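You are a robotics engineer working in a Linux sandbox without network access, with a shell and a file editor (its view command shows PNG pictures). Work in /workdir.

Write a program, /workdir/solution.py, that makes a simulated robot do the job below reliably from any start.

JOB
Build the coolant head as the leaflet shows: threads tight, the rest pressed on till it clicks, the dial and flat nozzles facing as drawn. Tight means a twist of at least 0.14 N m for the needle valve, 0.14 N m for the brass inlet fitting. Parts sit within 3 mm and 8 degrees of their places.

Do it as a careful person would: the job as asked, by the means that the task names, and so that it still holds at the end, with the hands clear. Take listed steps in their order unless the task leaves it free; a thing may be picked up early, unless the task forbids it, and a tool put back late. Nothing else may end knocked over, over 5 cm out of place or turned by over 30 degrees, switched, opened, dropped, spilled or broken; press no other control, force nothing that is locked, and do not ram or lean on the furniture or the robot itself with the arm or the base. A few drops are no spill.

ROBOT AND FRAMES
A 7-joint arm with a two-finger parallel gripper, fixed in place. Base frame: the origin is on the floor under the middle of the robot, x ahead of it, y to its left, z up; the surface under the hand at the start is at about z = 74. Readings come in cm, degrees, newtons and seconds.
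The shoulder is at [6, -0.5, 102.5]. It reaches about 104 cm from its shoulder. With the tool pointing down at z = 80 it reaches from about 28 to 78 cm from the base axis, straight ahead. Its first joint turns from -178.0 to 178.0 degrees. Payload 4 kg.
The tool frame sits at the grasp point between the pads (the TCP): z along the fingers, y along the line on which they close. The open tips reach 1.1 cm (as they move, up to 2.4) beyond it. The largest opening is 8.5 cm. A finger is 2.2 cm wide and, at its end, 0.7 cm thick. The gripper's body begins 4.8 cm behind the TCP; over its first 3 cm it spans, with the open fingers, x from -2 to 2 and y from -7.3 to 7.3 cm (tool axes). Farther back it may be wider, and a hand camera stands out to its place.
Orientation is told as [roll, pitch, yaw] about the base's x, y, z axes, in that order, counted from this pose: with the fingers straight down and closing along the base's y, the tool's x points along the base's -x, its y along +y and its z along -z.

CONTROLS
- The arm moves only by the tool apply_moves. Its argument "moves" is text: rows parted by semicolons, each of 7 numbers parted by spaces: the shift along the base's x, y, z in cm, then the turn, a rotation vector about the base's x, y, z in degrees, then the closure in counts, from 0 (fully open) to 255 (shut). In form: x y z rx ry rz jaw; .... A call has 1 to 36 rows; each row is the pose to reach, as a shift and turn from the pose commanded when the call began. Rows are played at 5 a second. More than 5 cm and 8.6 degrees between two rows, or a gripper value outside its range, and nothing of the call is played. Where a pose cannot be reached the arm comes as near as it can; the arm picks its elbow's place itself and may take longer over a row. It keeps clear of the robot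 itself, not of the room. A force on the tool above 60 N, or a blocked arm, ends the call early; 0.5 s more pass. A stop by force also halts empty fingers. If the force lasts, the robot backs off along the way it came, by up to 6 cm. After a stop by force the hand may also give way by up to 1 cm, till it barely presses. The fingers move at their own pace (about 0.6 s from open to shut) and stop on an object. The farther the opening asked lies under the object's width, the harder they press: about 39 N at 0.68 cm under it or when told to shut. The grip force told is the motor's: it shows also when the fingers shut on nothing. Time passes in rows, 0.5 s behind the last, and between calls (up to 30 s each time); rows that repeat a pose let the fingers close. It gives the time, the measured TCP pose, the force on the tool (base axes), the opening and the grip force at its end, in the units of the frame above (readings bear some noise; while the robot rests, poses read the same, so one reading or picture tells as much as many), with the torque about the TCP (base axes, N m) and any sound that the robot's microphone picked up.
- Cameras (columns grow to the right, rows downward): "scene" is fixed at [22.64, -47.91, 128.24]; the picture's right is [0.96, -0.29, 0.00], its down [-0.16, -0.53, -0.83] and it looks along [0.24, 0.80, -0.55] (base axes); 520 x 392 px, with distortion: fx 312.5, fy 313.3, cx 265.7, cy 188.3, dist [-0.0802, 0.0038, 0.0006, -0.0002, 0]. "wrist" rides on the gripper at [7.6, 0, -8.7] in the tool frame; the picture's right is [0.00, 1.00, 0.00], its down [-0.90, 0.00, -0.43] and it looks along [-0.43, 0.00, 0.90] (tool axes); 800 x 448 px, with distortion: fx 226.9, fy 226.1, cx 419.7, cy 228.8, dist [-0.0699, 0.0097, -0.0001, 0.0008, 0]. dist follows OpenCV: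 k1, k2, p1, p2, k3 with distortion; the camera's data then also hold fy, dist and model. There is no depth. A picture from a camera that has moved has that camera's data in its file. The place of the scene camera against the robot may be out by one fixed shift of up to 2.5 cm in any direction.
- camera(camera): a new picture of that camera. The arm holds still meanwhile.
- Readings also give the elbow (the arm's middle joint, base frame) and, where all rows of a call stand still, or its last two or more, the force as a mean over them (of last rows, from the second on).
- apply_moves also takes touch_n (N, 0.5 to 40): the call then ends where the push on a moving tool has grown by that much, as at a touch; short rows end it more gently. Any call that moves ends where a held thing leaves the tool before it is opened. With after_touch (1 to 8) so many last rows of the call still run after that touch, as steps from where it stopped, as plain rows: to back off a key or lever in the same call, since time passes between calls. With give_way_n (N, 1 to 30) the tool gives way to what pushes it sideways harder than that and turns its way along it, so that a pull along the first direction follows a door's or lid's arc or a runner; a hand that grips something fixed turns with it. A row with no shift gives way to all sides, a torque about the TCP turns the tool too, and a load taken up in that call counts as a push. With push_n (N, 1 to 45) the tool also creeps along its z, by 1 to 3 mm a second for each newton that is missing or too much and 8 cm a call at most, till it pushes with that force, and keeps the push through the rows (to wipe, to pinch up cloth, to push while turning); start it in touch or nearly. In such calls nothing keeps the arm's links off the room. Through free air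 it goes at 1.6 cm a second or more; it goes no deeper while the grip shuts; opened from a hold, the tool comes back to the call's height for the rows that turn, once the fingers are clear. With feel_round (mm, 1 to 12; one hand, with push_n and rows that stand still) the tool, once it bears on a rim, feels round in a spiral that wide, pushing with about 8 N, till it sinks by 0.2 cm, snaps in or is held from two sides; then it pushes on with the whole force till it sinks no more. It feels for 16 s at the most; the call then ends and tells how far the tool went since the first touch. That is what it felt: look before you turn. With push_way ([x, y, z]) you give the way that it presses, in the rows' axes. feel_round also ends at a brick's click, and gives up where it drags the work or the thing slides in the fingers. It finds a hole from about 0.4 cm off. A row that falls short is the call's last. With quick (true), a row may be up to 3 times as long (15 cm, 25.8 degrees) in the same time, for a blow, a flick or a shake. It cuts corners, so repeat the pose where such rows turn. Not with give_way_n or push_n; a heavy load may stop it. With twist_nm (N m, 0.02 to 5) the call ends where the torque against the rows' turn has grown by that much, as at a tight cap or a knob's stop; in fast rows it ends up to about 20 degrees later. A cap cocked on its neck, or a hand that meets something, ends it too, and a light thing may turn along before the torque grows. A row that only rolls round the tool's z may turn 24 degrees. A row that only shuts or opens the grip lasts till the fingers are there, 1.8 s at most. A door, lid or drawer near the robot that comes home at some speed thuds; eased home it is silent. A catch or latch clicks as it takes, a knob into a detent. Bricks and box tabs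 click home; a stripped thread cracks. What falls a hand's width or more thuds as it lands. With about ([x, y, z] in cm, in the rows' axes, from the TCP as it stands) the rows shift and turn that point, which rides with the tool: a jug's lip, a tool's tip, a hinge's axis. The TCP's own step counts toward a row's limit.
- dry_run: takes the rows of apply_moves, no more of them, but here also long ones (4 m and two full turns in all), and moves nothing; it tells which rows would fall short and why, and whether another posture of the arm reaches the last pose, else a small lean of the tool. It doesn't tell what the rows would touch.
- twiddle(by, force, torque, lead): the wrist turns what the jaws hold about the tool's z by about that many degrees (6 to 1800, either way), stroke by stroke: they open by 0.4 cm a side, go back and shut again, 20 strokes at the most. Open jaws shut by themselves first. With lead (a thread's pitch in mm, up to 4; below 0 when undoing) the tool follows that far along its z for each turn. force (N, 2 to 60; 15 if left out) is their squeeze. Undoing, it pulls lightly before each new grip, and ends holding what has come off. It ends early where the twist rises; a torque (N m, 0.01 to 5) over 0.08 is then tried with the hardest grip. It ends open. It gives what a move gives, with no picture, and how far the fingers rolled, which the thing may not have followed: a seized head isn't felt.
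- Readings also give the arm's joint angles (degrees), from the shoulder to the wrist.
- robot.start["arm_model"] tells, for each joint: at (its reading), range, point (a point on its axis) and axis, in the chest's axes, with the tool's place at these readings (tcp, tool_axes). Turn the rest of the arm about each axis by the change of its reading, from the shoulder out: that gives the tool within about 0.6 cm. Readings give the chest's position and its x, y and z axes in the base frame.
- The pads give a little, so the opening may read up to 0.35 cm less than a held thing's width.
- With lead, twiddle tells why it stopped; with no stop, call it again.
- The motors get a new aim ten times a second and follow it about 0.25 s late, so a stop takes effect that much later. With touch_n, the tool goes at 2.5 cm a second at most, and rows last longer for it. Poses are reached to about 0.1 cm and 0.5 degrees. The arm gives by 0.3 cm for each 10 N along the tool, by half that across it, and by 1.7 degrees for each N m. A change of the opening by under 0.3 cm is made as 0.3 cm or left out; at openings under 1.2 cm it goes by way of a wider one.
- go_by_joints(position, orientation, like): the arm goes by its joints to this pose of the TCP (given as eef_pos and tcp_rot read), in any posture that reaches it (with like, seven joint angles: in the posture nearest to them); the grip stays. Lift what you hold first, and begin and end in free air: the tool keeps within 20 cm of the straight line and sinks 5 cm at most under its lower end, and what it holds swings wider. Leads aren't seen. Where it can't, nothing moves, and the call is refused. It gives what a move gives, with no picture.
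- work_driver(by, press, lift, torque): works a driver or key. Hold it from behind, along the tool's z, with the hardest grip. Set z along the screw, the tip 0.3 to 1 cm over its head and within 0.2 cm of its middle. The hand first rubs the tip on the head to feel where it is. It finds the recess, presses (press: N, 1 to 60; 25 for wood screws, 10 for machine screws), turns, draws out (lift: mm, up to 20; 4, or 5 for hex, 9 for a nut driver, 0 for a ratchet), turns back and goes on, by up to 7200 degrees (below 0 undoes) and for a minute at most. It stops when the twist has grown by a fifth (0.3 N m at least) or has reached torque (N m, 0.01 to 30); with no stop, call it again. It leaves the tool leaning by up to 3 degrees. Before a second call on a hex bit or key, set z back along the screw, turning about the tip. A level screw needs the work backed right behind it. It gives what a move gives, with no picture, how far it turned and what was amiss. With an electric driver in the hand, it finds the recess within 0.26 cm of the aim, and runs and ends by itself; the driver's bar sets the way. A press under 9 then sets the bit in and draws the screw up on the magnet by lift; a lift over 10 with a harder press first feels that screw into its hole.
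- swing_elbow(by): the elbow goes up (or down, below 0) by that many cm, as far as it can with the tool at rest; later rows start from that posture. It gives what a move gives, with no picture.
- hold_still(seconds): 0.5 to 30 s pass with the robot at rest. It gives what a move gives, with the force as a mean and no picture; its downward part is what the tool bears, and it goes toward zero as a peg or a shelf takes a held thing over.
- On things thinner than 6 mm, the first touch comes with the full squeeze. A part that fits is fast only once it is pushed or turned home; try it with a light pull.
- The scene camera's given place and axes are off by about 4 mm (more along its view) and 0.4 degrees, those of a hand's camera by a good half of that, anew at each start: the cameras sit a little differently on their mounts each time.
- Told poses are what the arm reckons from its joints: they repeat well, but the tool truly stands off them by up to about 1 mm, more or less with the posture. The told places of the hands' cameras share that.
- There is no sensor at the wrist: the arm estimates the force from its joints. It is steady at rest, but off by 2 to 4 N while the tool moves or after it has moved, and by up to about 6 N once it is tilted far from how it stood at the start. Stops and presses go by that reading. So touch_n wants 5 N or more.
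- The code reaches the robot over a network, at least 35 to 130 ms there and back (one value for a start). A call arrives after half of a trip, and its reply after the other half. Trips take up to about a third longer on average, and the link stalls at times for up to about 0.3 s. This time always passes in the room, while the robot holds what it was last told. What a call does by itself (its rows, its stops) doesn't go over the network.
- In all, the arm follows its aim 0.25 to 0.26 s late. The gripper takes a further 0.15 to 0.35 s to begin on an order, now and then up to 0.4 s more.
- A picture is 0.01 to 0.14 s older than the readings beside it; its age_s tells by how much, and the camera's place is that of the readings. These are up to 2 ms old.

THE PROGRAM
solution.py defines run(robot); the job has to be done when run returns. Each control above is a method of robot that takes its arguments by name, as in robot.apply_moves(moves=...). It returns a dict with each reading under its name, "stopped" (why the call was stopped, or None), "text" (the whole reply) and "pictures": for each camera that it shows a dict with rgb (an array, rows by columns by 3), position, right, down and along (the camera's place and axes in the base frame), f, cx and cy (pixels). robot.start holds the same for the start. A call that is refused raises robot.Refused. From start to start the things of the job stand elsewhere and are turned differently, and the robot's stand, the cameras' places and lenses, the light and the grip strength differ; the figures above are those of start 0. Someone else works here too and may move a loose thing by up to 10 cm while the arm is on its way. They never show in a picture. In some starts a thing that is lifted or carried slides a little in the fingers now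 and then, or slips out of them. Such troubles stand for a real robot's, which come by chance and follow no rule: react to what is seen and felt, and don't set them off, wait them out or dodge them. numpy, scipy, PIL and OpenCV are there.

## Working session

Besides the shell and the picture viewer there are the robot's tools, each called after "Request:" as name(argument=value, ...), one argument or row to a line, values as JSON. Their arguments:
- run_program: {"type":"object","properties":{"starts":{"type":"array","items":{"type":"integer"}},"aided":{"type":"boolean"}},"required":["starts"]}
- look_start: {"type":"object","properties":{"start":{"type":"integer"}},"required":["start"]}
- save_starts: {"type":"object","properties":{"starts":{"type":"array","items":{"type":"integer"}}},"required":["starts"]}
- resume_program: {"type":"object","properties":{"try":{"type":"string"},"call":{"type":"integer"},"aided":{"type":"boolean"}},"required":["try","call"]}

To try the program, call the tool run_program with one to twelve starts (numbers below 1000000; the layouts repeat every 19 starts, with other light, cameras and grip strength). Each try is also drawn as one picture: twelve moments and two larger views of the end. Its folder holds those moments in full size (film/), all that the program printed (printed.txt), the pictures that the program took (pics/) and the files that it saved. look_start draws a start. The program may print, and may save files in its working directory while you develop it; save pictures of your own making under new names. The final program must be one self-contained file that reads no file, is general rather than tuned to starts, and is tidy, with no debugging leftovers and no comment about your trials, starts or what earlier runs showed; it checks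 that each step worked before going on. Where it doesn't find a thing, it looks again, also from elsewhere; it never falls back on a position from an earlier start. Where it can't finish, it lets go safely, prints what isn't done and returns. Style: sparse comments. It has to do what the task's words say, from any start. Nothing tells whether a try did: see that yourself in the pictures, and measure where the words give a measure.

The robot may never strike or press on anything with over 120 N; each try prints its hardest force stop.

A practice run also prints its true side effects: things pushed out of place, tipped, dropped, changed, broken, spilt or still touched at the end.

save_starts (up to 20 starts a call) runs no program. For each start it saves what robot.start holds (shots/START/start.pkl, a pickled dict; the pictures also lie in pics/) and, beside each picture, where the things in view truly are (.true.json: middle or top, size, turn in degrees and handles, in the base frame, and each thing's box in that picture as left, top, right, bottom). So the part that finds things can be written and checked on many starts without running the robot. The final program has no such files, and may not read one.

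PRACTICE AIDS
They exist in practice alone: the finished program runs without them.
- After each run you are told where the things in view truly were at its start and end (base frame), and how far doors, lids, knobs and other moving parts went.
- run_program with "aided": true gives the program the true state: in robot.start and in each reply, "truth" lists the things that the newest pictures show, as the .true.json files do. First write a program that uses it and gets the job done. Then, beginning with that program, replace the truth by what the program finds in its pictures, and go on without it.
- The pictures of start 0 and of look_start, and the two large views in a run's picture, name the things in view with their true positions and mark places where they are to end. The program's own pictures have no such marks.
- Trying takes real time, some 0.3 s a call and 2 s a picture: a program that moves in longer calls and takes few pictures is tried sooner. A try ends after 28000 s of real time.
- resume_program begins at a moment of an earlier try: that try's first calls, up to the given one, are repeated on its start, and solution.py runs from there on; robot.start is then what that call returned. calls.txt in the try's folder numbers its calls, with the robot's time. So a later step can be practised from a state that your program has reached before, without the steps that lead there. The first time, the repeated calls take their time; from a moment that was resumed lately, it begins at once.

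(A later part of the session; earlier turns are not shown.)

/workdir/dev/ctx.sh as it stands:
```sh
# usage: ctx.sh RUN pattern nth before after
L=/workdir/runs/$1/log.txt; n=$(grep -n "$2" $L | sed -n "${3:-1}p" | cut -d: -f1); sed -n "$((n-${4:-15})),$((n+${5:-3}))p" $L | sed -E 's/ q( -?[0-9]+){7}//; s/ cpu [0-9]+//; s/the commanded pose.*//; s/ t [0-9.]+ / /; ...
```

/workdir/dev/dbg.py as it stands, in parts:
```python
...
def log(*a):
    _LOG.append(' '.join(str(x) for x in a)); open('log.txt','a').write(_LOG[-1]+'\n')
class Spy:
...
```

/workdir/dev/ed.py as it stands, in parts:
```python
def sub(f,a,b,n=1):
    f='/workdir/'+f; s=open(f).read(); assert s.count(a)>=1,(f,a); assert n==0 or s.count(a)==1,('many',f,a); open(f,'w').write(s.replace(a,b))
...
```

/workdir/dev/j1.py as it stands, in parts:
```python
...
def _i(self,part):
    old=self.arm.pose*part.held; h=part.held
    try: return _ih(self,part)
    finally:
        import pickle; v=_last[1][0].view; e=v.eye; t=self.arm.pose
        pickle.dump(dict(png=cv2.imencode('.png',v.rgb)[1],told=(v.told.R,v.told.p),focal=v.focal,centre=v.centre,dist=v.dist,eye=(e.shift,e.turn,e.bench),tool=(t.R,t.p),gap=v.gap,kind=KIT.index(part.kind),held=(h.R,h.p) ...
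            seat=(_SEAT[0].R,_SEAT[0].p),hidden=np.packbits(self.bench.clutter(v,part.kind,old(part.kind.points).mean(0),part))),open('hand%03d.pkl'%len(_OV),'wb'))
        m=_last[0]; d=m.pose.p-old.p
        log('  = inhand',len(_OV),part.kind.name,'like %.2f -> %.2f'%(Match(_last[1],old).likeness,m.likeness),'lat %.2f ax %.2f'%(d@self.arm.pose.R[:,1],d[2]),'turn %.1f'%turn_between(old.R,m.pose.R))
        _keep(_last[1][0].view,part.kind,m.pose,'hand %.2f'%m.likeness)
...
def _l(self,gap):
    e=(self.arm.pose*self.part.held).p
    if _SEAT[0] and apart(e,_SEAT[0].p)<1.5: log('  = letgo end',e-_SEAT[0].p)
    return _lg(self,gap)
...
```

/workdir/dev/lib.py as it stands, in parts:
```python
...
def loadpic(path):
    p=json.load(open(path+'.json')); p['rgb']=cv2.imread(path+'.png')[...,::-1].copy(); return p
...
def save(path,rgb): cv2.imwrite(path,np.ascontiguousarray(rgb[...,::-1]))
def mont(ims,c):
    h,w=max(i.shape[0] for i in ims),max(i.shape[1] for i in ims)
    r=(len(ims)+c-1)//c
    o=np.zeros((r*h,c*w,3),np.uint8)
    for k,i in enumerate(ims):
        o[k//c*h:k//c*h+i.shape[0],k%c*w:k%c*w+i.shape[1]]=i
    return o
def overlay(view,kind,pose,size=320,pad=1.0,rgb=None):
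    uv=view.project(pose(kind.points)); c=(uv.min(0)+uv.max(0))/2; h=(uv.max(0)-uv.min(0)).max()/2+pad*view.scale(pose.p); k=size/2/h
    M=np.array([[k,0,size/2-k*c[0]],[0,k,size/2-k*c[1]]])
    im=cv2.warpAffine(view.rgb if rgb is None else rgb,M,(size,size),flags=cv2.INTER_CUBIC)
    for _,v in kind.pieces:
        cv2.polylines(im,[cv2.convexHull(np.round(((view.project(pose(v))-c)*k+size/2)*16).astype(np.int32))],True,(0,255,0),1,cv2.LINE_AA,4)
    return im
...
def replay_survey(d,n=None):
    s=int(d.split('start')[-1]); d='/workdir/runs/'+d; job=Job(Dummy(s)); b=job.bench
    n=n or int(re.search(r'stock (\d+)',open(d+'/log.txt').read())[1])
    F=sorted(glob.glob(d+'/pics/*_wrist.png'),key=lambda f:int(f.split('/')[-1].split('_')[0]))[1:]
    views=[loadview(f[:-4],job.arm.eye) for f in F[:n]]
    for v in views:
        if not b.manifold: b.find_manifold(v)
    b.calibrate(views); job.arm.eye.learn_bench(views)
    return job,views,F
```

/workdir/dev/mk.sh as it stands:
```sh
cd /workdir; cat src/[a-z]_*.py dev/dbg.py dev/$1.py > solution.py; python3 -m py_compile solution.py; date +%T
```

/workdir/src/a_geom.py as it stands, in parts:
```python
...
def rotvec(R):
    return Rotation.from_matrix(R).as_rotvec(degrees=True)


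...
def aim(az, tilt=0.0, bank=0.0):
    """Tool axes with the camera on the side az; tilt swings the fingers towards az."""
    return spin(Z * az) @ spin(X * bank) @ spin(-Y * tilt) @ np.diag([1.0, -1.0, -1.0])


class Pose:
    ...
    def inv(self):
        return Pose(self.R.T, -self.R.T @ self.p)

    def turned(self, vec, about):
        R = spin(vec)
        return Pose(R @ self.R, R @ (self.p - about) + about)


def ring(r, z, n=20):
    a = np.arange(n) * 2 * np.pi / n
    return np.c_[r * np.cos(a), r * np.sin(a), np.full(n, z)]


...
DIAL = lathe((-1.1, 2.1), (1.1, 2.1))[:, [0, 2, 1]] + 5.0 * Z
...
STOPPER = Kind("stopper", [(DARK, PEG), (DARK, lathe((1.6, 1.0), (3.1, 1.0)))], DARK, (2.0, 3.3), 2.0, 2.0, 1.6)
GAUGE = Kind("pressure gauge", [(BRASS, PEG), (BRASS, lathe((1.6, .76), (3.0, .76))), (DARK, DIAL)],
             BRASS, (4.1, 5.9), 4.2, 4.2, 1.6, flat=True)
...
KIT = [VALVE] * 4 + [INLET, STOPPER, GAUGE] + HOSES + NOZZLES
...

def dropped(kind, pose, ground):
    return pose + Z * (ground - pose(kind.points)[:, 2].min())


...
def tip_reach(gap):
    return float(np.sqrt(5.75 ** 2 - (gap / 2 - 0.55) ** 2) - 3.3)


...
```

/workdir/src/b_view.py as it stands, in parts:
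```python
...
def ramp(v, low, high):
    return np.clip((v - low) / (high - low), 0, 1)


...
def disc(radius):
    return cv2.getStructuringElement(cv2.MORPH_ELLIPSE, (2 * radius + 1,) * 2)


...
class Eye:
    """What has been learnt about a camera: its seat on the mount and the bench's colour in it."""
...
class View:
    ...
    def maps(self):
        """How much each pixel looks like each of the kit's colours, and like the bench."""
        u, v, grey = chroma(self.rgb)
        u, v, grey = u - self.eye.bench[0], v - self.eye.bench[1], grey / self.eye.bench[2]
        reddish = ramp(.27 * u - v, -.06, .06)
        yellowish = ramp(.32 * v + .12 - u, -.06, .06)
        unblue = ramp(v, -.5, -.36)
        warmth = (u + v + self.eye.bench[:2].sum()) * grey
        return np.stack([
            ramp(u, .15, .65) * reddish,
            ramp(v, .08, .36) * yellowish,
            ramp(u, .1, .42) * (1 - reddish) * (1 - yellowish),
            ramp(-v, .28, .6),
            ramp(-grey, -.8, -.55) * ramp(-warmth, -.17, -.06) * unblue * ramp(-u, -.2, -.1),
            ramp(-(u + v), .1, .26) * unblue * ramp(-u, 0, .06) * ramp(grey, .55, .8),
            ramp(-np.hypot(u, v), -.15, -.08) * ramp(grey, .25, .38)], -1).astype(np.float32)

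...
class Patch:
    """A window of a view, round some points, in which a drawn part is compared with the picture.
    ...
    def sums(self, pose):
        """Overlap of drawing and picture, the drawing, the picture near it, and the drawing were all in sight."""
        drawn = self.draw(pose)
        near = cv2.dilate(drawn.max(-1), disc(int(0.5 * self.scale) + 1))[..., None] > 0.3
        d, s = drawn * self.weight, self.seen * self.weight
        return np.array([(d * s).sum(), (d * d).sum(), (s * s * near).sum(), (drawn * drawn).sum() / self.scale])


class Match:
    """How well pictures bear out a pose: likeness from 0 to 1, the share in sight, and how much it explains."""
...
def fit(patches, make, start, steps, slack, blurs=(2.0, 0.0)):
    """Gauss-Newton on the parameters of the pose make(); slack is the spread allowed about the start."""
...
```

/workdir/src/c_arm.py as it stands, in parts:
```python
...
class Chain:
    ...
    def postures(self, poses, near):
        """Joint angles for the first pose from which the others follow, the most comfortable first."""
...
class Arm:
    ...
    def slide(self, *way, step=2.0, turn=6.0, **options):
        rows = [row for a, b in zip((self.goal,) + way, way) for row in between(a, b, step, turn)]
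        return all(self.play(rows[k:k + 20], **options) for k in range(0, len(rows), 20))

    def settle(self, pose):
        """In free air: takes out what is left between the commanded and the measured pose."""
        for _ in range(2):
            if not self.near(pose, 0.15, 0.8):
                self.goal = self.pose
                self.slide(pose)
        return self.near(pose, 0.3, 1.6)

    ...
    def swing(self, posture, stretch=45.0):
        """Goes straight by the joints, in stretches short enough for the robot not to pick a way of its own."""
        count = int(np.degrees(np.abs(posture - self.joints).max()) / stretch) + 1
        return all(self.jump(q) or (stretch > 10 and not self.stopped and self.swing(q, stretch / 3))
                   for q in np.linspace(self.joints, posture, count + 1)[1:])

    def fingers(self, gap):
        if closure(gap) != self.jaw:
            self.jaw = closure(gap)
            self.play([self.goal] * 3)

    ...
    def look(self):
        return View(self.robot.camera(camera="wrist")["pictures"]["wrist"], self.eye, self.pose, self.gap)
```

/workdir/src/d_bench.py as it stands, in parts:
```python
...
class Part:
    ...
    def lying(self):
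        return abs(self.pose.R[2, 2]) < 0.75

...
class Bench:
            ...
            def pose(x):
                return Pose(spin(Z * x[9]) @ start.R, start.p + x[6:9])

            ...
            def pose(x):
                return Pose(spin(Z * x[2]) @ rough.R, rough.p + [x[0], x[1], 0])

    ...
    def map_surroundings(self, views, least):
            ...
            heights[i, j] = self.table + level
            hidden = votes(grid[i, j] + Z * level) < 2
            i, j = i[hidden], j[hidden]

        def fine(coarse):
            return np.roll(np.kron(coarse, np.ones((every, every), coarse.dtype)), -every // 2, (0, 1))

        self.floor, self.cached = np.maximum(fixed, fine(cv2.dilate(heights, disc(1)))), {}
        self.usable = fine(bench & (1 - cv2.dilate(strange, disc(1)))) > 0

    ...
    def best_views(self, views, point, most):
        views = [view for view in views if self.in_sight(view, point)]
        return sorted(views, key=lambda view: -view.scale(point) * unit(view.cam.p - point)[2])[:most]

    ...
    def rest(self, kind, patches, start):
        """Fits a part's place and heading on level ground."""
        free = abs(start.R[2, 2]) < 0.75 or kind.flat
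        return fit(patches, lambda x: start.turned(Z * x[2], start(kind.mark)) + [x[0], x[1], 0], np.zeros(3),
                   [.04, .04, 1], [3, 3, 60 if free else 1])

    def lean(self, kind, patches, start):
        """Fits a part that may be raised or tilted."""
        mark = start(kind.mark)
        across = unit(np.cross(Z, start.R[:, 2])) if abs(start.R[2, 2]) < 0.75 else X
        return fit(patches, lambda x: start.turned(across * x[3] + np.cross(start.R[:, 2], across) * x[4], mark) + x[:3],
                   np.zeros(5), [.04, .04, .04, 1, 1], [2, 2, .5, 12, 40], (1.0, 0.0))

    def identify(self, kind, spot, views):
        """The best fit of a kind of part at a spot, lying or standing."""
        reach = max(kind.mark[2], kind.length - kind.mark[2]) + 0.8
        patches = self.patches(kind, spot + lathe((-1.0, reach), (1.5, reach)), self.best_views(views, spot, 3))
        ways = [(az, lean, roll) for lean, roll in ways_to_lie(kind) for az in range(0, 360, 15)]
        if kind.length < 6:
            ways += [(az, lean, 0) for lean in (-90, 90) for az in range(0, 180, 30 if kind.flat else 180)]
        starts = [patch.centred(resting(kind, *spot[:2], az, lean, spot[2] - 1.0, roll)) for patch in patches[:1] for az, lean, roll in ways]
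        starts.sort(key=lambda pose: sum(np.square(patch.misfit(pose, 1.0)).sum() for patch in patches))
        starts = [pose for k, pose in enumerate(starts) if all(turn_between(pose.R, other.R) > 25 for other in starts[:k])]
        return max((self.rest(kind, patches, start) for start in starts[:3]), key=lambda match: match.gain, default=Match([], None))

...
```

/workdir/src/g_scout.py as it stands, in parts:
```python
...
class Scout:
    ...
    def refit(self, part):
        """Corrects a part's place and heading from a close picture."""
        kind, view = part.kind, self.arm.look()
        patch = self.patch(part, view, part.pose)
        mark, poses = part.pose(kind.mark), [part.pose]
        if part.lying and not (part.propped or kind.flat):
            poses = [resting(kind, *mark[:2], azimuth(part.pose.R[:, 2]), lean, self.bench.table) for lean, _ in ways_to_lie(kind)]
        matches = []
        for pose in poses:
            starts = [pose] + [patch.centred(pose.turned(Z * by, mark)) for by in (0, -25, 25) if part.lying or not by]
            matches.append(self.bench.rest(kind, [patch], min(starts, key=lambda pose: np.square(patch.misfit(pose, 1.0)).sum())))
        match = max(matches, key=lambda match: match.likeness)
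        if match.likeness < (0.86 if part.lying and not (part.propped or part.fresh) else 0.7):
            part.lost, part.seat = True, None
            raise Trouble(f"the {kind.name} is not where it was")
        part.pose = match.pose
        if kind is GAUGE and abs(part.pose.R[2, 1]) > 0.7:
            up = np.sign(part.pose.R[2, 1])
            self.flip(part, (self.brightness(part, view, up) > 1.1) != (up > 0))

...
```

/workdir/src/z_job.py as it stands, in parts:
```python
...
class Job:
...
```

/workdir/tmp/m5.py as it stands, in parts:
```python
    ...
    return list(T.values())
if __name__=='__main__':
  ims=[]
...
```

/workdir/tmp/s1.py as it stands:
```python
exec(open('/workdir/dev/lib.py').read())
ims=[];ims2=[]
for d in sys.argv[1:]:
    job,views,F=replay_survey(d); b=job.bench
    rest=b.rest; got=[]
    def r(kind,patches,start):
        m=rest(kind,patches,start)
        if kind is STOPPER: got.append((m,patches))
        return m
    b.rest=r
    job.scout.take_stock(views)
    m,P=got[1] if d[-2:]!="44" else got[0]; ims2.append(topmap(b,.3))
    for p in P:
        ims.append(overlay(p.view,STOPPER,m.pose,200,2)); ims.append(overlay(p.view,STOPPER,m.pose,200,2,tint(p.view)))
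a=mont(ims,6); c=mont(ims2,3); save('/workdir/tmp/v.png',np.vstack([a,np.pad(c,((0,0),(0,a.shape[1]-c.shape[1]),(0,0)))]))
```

View /workdir/tmp/v.png

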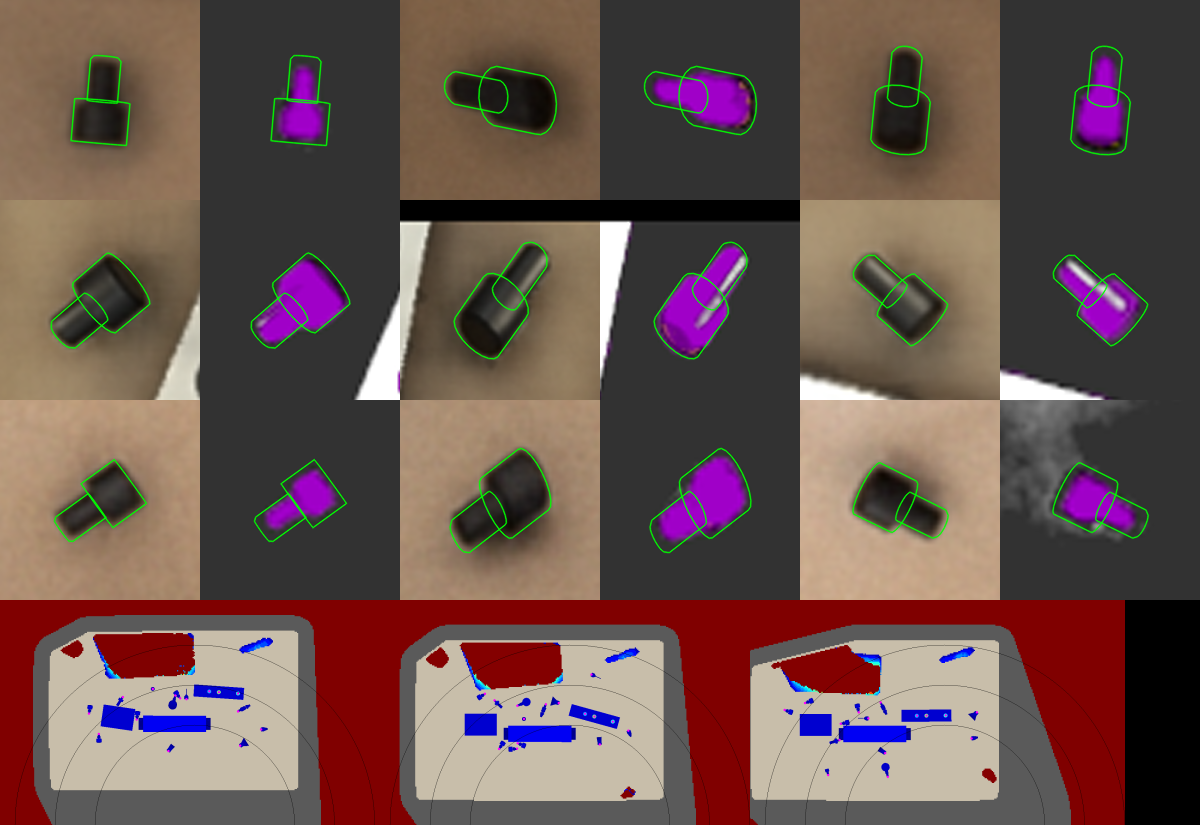

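```bash
cd /workdir && cat > tmp/e.py <<'E'
exec(open('/workdir/dev/ed.py').read())
sub('src/b_view.py','''        return np.stack([
''','''        black = ramp(-grey, -.8, -.55) * ramp(-warmth, -.17, -.06) * unblue * ramp(-u, -.2, -.1)
        return np.stack([
''')
sub('src/b_view.py','''            ramp(-grey, -.8, -.55) * ramp(-warmth, -.17, -.06) * unblue * ramp(-u, -.2, -.1),
''','''            np.maximum(black, cv2.dilate(black, disc(1)) * ramp(-grey, -.75, -.5)),
''')
sub('src/b_view.py','disc(int(0.5 * self.scale) + 1))','disc(int((1.2 if self.kind is STOPPER else 0.5) * self.scale) + 1))')
sub('src/d_bench.py','self.usable = fine(bench & (1','self.usable = fine(cv2.erode(bench, disc(1)) & (1')
sub('src/d_bench.py','def identify(self, kind, spot, views):','def identify(self, kind, spot, views, *skip):')
sub('src/d_bench.py','self.best_views(views, spot, 3))','self.best_views(views, spot, 3), *skip)')
sub('src/d_bench.py','''        return max((self.rest(kind, patches, start) for start in starts[:3]), key=lambda match: match.gain, default=Match([], None))''',
'''        return max((self.rest(kind, patches, start) for start in starts[:4]), default=Match([], None),
                   key=lambda match: match.gain * (1.0 if lies(match.pose) else 0.93))''')
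sub('src/d_bench.py','return abs(self.pose.R[2, 2]) < 0.75','return lies(self.pose)')
sub('src/d_bench.py','free = abs(start.R[2, 2]) < 0.75 or','free = lies(start) or')
sub('src/d_bench.py','if abs(start.R[2, 2]) < 0.75 else X','if lies(start) else X')
sub('src/a_geom.py','def dropped(','''def lies(pose):
    return abs(pose.R[2, 2]) < 0.75


def dropped(''')
sub('src/g_scout.py','''        if match.likeness < (0.86 if part.lying and not (part.propped or part.fresh) else 0.7):''',
'''        if match.likeness < 0.93 and not (part.seat or part.propped) and (part.lying or kind.length < 6):
            anew = self.bench.identify(kind, np.r_[match.pose(kind.mark)[:2], self.bench.table + 1.0], [view], part)
            match = anew if anew.likeness > match.likeness + 0.04 else match
        if match.likeness < (0.8 if part.lying and not (part.propped or part.fresh) else 0.7):''')
E
python3 tmp/e.py; sed -i 's/got.append((m,patches))/got.append((m,patches)); print(d,m.pose(kind.middle),"like %.2f gain %.1f"%(m.likeness,m.gain))/' tmp/s1.py; python3 tmp/s1.py 024_start45 024_start46 024_start44 | awk 'NR%1==0' | head -50 | paste - - 
cat > tmp/h1.py <<'E'
exec(open('/workdir/dev/lib.py').read())
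def load(f):
    d=pickle.load(open(f,'rb')); e=Eye(); e.shift,e.turn,e.bench=d['eye']; R,p=d['told']
    pic=dict(rgb=cv2.imdecode(d['png'],1),right=R[:,0],down=R[:,1],along=R[:,2],position=p,f=d['focal'][0],fy=d['focal'][1],cx=d['centre'][0],cy=d['centre'][1],dist=d['dist'])
    tool=Pose(*d['tool']); v=View(pic,e,tool,d['gap']); kind=KIT[d['kind']]; held=Pose(*d['held'])
    hidden=np.unpackbits(d['hidden'])[:448*800].reshape(448,800)>0 if v.rgb.shape[:2]==(448,800) else np.unpackbits(d['hidden'])[:v.rgb.shape[0]*v.rgb.shape[1]].reshape(v.rgb.shape[:2])>0
    L=open(f.rsplit('/',1)[0]+'/log.txt').read().split('\n'); n=int(f[-7:-4]); i=[k for k,l in enumerate(L) if l.startswith('  = inhand %d '%n)][0]
    out=None
    for l in L[i+1:]:
        if l.startswith(('>','!!','  = inhand')): break
        if 'letgo end' in l: out=np.array(l.split('[')[1].strip(' ]').split(),float)
    return v,kind,tool,held,hidden,out
def patch_of(v,kind,pose,hidden):
    pts=pose(kind.points); return Patch(v,kind,np.vstack([pts+d for d in ring(0.6,0.,4)]),hidden,[pose(DIAL)],True,0.)
if __name__=='__main__':
  ims=[]
  for f in sorted(sum([glob.glob(f'/workdir/runs/{d}/hand*.pkl') for d in sys.argv[1:]],[])):
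    v,kind,tool,held,hidden,out=load(f); axis=held.R[:,2]
    pads=held.p+axis*((Z*(tip_reach(v.gap)-1.1)-held.p)@axis); P=patch_of(v,kind,tool*held,hidden)
    def sits(x): return held.turned(np.cross(axis,Y)*x[0]+Y*x[3],pads)+Y*x[1]+axis*x[2]
    a=fit([P],lambda x:tool*sits(np.r_[x,0]),np.zeros(3),[1,.04,.04],[3 if kind is GAUGE else 1,.02,.1])
    b=fit([P],lambda x:tool*sits(x),np.zeros(4),[1,.04,.04,2],[3 if kind is GAUGE else 1,.02,.1,3])
    rad=np.cross(tool.R[:,1],Z); hb=tool.inv()*b.pose; r=rotvec(hb.R@held.R.T)
    print(f[-19:-4],kind.name[:8],kind.name[-4:],'like %.2f %.2f'%(a.likeness,b.likeness),'pitch %5.1f lat %5.1f'%(r[1],r@np.cross(axis,Y)),'end rad %5.2f z %5.2f'%((b.pose.p-a.pose.p)@rad,(b.pose.p-(tool*held).p)[2]),'needed',None if out is None else '%5.2f'%(-out@rad))
    ims.append(overlay(v,kind,b.pose,160,1.0))
  save('/workdir/tmp/v.png',mont(ims,9))
E
python3 tmp/h1.py 024_start44 024_start45 024_start46
```

```text
024_start45 [73.95 21.09 75.47] like 0.90 gain 73.8	024_start45 [74.33 21.17 74.92] like 0.91 gain 73.5
024_start45 [73.64 21.05 74.92] like 0.82 gain 53.2	024_start45 [73.63 21.06 74.92] like 0.82 gain 53.0
024_start45 [53.55 73.14 75.47] like 0.66 gain 275.0	024_start45 [53.91 74.38 74.92] like 0.63 gain 267.3
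024_start45 [53.29 74.02 74.92] like 0.62 gain 261.1	024_start45 [53.39 74.3  74.92] like 0.62 gain 260.5
024_start45 [47.83 72.96 75.47] like 0.68 gain 339.3	024_start45 [48.27 74.3  74.92] like 0.66 gain 335.5
024_start45 [47.85 74.09 74.92] like 0.65 gain 322.4	024_start45 [47.75 73.64 75.47] like 0.67 gain 323.8
024_start45 [69.17 73.12 75.47] like 0.66 gain 329.5	024_start45 [69.77 74.4  74.92] like 0.66 gain 329.3
024_start45 [69.23 74.28 74.92] like 0.63 gain 316.5	024_start45 [69.26 73.77 75.47] like 0.64 gain 313.7
024_start46 [59.15 23.43 74.93] like 0.92 gain 102.7	024_start46 [58.92 22.96 75.48] like 0.87 gain 94.0
024_start46 [58.63 22.61 75.48] like 0.84 gain 82.8	024_start46 [58.66 22.8  74.93] like 0.79 gain 64.2
024_start46 [17.84 17.69 74.93] like 0.55 gain 127.7	024_start46 [17.62 18.3  74.93] like 0.53 gain 123.2
024_start46 [17.5  17.97 74.93] like 0.53 gain 122.3	024_start46 [17.95 17.92 75.48] like 0.54 gain 111.5
024_start46 [17.23 10.45 75.48] like 0.53 gain 179.2	024_start46 [17.1  10.27 74.93] like 0.51 gain 177.3
024_start46 [16.9  10.34 74.93] like 0.53 gain 174.5	024_start46 [16.87 10.56 74.93] like 0.56 gain 175.1
024_start46 [17.39  4.12 75.48] like 0.56 gain 231.8	024_start46 [17.15  3.96 74.93] like 0.53 gain 223.5
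024_start46 [16.87  4.28 74.93] like 0.56 gain 224.3	024_start46 [16.84  4.12 74.93] like 0.54 gain 221.2
024_start44 [32.49 58.69 74.97] like 0.92 gain 69.0	024_start44 [32.97 58.77 75.52] like 0.81 gain 51.5
024_start44 [33.01 58.86 74.97] like 0.81 gain 48.8	024_start44 [33.   58.84 74.97] like 0.81 gain 48.4
024_start44 [64.47 97.96 74.97] like 0.67 gain 198.8	024_start44 [63.87 97.64 75.52] like 0.65 gain 190.6
024_start44 [63.83 97.67 74.97] like 0.67 gain 190.9	024_start44 [63.92 98.32 75.52] like 0.65 gain 191.2
024_start44 [59.28 98.85 74.97] like 0.62 gain 223.8	024_start44 [58.83 97.73 75.52] like 0.64 gain 221.3
024_start44 [58.53 98.25 74.97] like 0.60 gain 223.0	024_start44 [59.17 98.86 75.52] like 0.61 gain 215.5
024_start44 [17.   -5.92 75.52] like 0.50 gain 116.4	024_start44 [16.94 -5.87 74.97] like 0.46 gain 114.0
024_start44 [16.52 -6.41 74.97] like 0.47 gain 112.1	024_start44 [16.42 -6.14 75.52] like 0.49 gain 112.7
start44/hand001 needle v alve like 0.96 0.97 pitch  -3.5 lat  -0.4 end rad  0.22 z -0.00 needed -0.05
start44/hand005 needle v alve like 0.95 0.95 pitch  -1.7 lat   0.7 end rad  0.11 z  0.08 needed -0.07
start44/hand009 needle v alve like 0.94 0.94 pitch   2.6 lat   0.1 end rad -0.17 z -0.05 needed  0.00
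start44/hand013 needle v alve like 0.93 0.93 pitch   4.4 lat   0.1 end rad -0.28 z  0.16 needed  0.01
start44/hand019 inlet fi ting like 0.95 0.95 pitch  -1.9 lat  -0.5 end rad  0.15 z -0.00 needed -0.01
start44/hand023 stopper pper like 0.95 0.95 pitch  -7.5 lat  -3.7 end rad  0.35 z -0.02 needed  0.04
start44/hand026 pressure auge like 0.98 0.98 pitch   1.9 lat   0.4 end rad -0.17 z  0.09 needed -0.15
start44/hand029 stub hos hose like 0.95 0.95 pitch   1.4 lat   0.8 end rad -0.07 z -0.09 needed  0.01
start44/hand032 short ho hose like 0.92 0.92 pitch   1.0 lat   0.7 end rad -0.13 z -0.01 needed  0.14
start44/hand034 medium h hose like 0.96 0.97 pitch   0.7 lat  -0.1 end rad -0.12 z -0.25 needed -0.57
start44/hand036 long hos hose like 0.97 0.97 pitch   0.6 lat  -0.0 end rad -0.13 z -0.20 needed -0.42
start44/hand039 needle n zzle like 0.84 0.83 pitch   6.7 lat  -1.1 end rad -0.06 z -0.09 needed -0.20
start44/hand041 round no zzle like 0.93 0.94 pitch  11.5 lat  -0.9 end rad -0.07 z  0.16 needed -0.17
start44/hand044 flat noz zzle like 0.96 0.97 pitch  14.9 lat  -0.4 end rad -0.09 z  0.02 needed -0.09
start44/hand046 fan nozz zzle like 0.87 0.90 pitch  24.9 lat   3.4 end rad -0.12 z  0.54 needed -0.11
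start45/hand001 needle v alve like 0.88 0.89 pitch   9.0 lat   1.7 end rad -0.57 z  0.13 needed  0.02
start45/hand005 needle v alve like 0.90 0.91 pitch   7.0 lat  -0.4 end rad -0.42 z  0.20 needed  0.04
start45/hand009 needle v alve like 0.92 0.92 pitch   2.6 lat  -1.5 end rad -0.16 z  0.27 needed  0.08
start45/hand015 needle v alve like 0.91 0.91 pitch   2.8 lat  -0.6 end rad -0.17 z  0.20 needed  0.05
start45/hand020 inlet fi ting like 0.94 0.95 pitch  -3.5 lat   0.3 end rad  0.28 z -0.01 needed -0.06
start45/hand030 stopper pper like 0.97 0.99 pitch  -8.5 lat   0.1 end rad  0.42 z  0.13 needed -0.04
start45/hand034 pressure auge like 0.96 0.96 pitch   1.9 lat  -0.6 end rad -0.17 z  0.27 needed -0.10
start45/hand038 stub hos hose like 0.96 0.96 pitch  -0.4 lat   1.5 end rad  0.02 z  0.16 needed -0.01
start45/hand041 short ho hose like 0.93 0.94 pitch   1.5 lat  -0.0 end rad -0.19 z -0.40 needed  0.01
start45/hand043 medium h hose like 0.97 0.97 pitch   0.1 lat  -0.2 end rad -0.02 z -0.07 needed  0.28
start45/hand045 long hos hose like 0.98 0.98 pitch  -0.0 lat  -0.4 end rad  0.01 z -0.04 needed -0.39
start45/hand048 needle n zzle like 0.84 0.83 pitch   4.2 lat  -0.3 end rad -0.03 z -0.07 needed -0.15
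start45/hand052 round no zzle like 0.93 0.95 pitch  13.6 lat   0.8 end rad -0.09 z -0.04 needed -0.13
start45/hand055 flat noz zzle like 0.96 0.98 pitch   8.0 lat  -1.2 end rad -0.04 z -0.07 needed -0.08
start45/hand058 fan nozz zzle like 0.87 0.91 pitch  25.3 lat   0.8 end rad -0.07 z  0.47 needed -0.20
start46/hand001 needle v alve like 0.94 0.94 pitch   1.9 lat  -0.0 end rad -0.13 z -0.08 needed  0.23
start46/hand004 needle v alve like 0.83 0.90 pitch -14.9 lat  -6.2 end rad  0.87 z  0.15 needed None
start46/hand005 needle v alve like 0.82 0.90 pitch -16.3 lat  -0.5 end rad  0.95 z  0.14 needed -0.34
```

View /workdir/tmp/v.png

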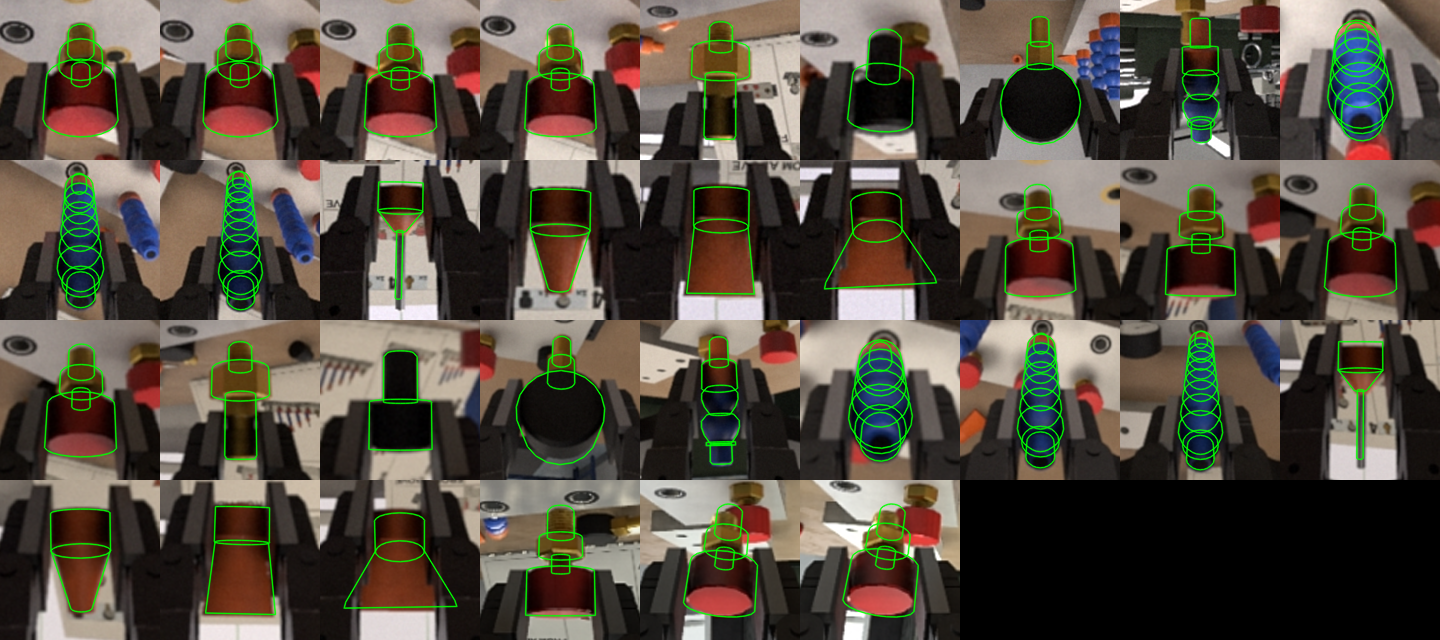

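```bash
cd /workdir && tail -2 runs/024_start45/calls.txt && cat > dev/e11.py <<'E'
def run(robot):
    robot=Spy(robot); job=Job(robot); arm=job.arm; ch=arm.chain
    for (x,y,top,by) in ((58.8,7.3,91.3,12),(58.8,1.9,94.2,-12)):
        tool=Pose(aim(90 if by>0 else -90),[x,y,top-1.5+2.45])
        arm.slide(arm.goal+Z*max(0,108-arm.goal.p[2]))
        q=ch.postures([tool+Z*14,tool],arm.joints)[0]
        arm.swing(q); arm.fingers(7.5); arm.slide(tool+Z*4.5); arm.settle(tool+Z*4.5); arm.look(); arm.fingers(3.0)
        arm.slide(tool,step=.5,touch_n=8); arm.fingers(0); log(arm.reply['wrist_torque'],arm.reply['tcp_rot'])
        for k in range(3):
            arm.slide(arm.goal.turned(Z*by/3,arm.goal.p),turn=1,twist_nm=.6); log(arm.reply['wrist_torque'],arm.reply['tcp_rot'])
        arm.fingers(3.0); arm.slide(tool+Z*4.5); arm.fingers(7.5); arm.look()
    arm.slide(arm.goal+Z*10); arm.look()
E
sh dev/mk.sh e11
```

```text
866 2078.6 s go_by_joints
867 2078.6 s camera
19:18:38
```

Request:
resume_program(
  try="024_start45",
  call=867,
)

```text
start 45: the program ran to its end; ended at 2129 s after 35 calls; force stops 0; side effects: none; picture: runs/025_start45/film.png
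truly, at the start (base frame, cm): needle valve middle [49.4, 47.8, 75.1], turned 41.0 degrees; needle valve middle [60.6, 28.6, 75.1], turned 172.0 degrees; needle valve middle [71.0, 8.5, 75.1], turned -142.0 degrees; needle valve middle [63.6, 52.4, 75.1], turned 131.0 degrees; brass inlet fitting middle [67.8, 37.3, 75.2], turned 147.0 degrees; black stopper middle [74.2, 21.0, 75.0], turned 10.0 degrees; pressure gauge middle [67.1, 10.6, 75.1], turned -105.0 degrees; stub coolant hose middle [64.4, -24.8, 75.0], turned -64.0 degrees; short coolant hose middle [72.7, -7.7, 79.6], turned -94.0 degrees; medium coolant hose middle [71.8, -22.0, 81.1], turned -94.0 degrees; long coolant hose middle [72.4, -12.5, 82.5], turned -94.0 degrees; needle nozzle middle [71.5, 4.1, 74.7], turned 1.0 degrees; round nozzle middle [53.9, -34.9, 74.9], turned -85.0 degrees; flat nozzle middle [44.3, 12.0, 74.8], turned 52.0 degrees; fan nozzle middle [46.5, -24.4, 74.8], turned 33.0 degrees; valve block middle [59.6, 38.2, 75.2], turned -98.0 degrees
truly, at the end (base frame, cm): needle valve middle [54.2, 18.1, 78.3], turned -154.0 degrees; needle valve middle [54.2, 1.9, 78.3], turned -132.0 degrees; needle valve middle [54.2, 7.3, 78.3], turned -133.0 degrees; needle valve middle [54.2, 12.7, 78.3], turned -144.0 degrees; brass inlet fitting middle [56.5, 23.5, 78.8], turned 150.0 degrees; black stopper middle [51.1, -11.3, 75.0], turned 120.0 degrees; pressure gauge middle [58.8, -3.5, 79.4], turned -90.0 degrees; stub coolant hose middle [58.8, 18.1, 79.2], turned -126.0 degrees; short coolant hose middle [58.8, 12.7, 80.7], turned -4.0 degrees; medium coolant hose middle [58.8, 7.3, 82.1], turned -79.0 degrees; long coolant hose middle [58.8, 1.9, 83.6], turned 85.0 degrees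; needle nozzle middle [58.7, 18.2, 84.7], turned 120.0 degrees; round nozzle middle [58.7, 12.7, 86.3], turned 160.0 degrees; flat nozzle middle [58.8, 7.3, 89.4], turned 102.0 degrees; fan nozzle middle [58.8, 1.9, 92.3], turned 78.0 degrees; hose block middle [72.4, -12.5, 75.2], turned -94.0 degrees
```

```bash
cd /workdir && sed -E 's/ q( -?[0-9]+){7}//; s/the commanded pose.*//' runs/025_start45/log.txt | cut -c1-150 | grep -v go_by; ls runs/025_start45/pics | tail -12 | tr '\n' ' '; python3 - <<'E'
exec(open('/workdir/dev/lib.py').read())
F=sorted(glob.glob('/workdir/runs/025_start45/pics/*_wrist.png'),key=lambda f:int(f.split('/')[-1].split('_')[0]))[-5:]
save('/workdir/tmp/v.png',mont([loadpic(f[:-4])['rgb'][100:400,270:570] for f in F],5))
E
```

```text
   #1 apply 3r [0 0 5.95 0 0 0 0]  t 2073.8 p 44.81 -13.09 108.04 F 2.6 -1.4 -1.9 gap 8.52
   #4 apply 3r [0 0 0 0 0 0 30]  t 2080.9 p 58.83 7.28 106.2 F 1.0 -0.7 -0.6 gap 7.51
   #5 apply 5r [0 0 -9.5 -0 -0 -0 30]  t 2082.4 p 58.81 7.27 96.78 F 1.7 -1.5 0.9 gap 7.51
   #6 camera
   #7 apply 3r [0 0 0 0 0 0 165]  t 2084.2 p 58.79 7.25 96.74 F 1.3 -1.0 0.4 gap 3.0
   #8 apply 9r [0 0 -4.5 0 -0 0 165] {'touch_n': 8} t 2086.6 p 58.8 7.32 92.22 F 0.6 -1.8 0.9 gap 3.0
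   #9 apply 3r [0 0 0 0 0 0 255]  t 2088.3 p 58.8 7.32 92.26 F 0.6 -1.9 0.9 gap 1.23
[0.25, 0.09, 0.0] [0.0, 0.0, -89.9]
   #10 apply 5r [0 0 0 -0 0 4 255] {'twist_nm': 0.6} t 2089.9 p 58.79 7.32 92.26 F 1.4 -0.7 0.2 gap 1.23
[0.13, 0.27, -0.07] [0.0, -0.1, -86.1]
   #11 apply 5r [0 0 0 -0 0 4 255] {'twist_nm': 0.6} t 2091.4 p 58.79 7.32 92.26 F 0.7 -1.3 0.9 gap 1.23
[0.1, 0.12, 0.01] [0.0, -0.1, -82.2]
   #12 apply 5r [0 0 0 -0 0 4 255] {'twist_nm': 0.6} t 2092.9 p 58.78 7.32 92.27 F 1.2 -1.0 -0.9 gap 1.23
[0.01, 0.29, -0.01] [0.1, -0.1, -78.0]
   #13 apply 3r [0 0 0 0 0 0 165]  t 2094.5 p 58.78 7.32 92.27 F 1.2 -1.0 -0.9 gap 3.0
   #14 apply 3r [0 0 4.5 0 -0 -12 165]  t 2095.8 p 58.8 7.32 96.77 F 0.0 0.6 -1.3 gap 3.0
   #15 apply 3r [0 0 0 0 0 0 30]  t 2097.5 p 58.8 7.32 96.76 F -0.0 0.7 -1.2 gap 7.47
   #16 camera
   #17 apply 6r [0 0 11.25 0 0 0 30]  t 2099.3 p 58.78 7.35 108.04 F 0.6 -1.3 -1.8 gap 7.47
   #22 apply 5r [0 -0 -9.5 -0 0 0 30]  t 2112.5 p 58.8 1.94 99.64 F 0.8 -2.3 0.0 gap 7.51
   #23 camera
   #24 apply 3r [0 0 0 0 0 0 165]  t 2114.5 p 58.79 1.96 99.61 F 0.5 -3.3 -0.9 gap 3.0
   #25 apply 9r [0 0 -4.5 0 0 -0 165] {'touch_n': 8} t 2116.8 p 58.79 1.91 95.13 F 0.9 -1.3 0.1 gap 3.0
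   #26 apply 3r [0 0 0 0 0 0 255]  t 2118.8 p 58.78 1.91 95.12 F 0.9 -1.4 0.1 gap 1.27
[0.19, 0.1, 0.03] [-0.1, 0.0, 90.1]
   #27 apply 5r [0 0 0 0 0 -4 255] {'twist_nm': 0.6} t 2120.3 p 58.78 1.91 95.12 F 2.1 -1.6 0.1 gap 1.27
[0.15, 0.31, 0.11] [-0.1, 0.0, 86.0]
   #28 apply 5r [0 0 0 0 0 -4 255] {'twist_nm': 0.6} t 2121.9 p 58.78 1.9 95.12 F 1.1 -1.1 0.7 gap 1.23
[0.22, 0.23, -0.02] [-0.1, -0.1, 82.2]
   #29 apply 5r [0 0 0 0 0 -4 255] {'twist_nm': 0.6} t 2123.4 p 58.78 1.92 95.12 F 0.9 -2.6 0.9 gap 1.23
[0.28, 0.18, -0.07] [-0.1, -0.1, 78.3]
   #30 apply 3r [0 0 0 0 0 0 165]  t 2124.9 p 58.78 1.92 95.13 F 0.3 -1.5 0.3 gap 3.04
   #31 apply 3r [0 0 4.5 -0 -0 12 165]  t 2126.1 p 58.83 1.9 99.65 F -0.2 -1.8 -0.2 gap 3.04
   #32 apply 3r [0 0 0 0 0 0 30]  t 2127.6 p 58.83 1.9 99.64 F -0.2 -2.1 0.1 gap 7.57
   #33 camera
   #34 apply 5r [0 0 10 0 0 0 30]  t 2129.2 p 58.8 1.83 109.67 F -0.8 -1.4 -1.2 gap 7.57
   #35 camera
923_wrist.json 923_wrist.png 929_wrist.json 929_wrist.png 939_wrist.json 939_wrist.png 946_wrist.json 946_wrist.png 957_wrist.json 957_wrist.png 959_wrist.json 959_wrist.png 
```

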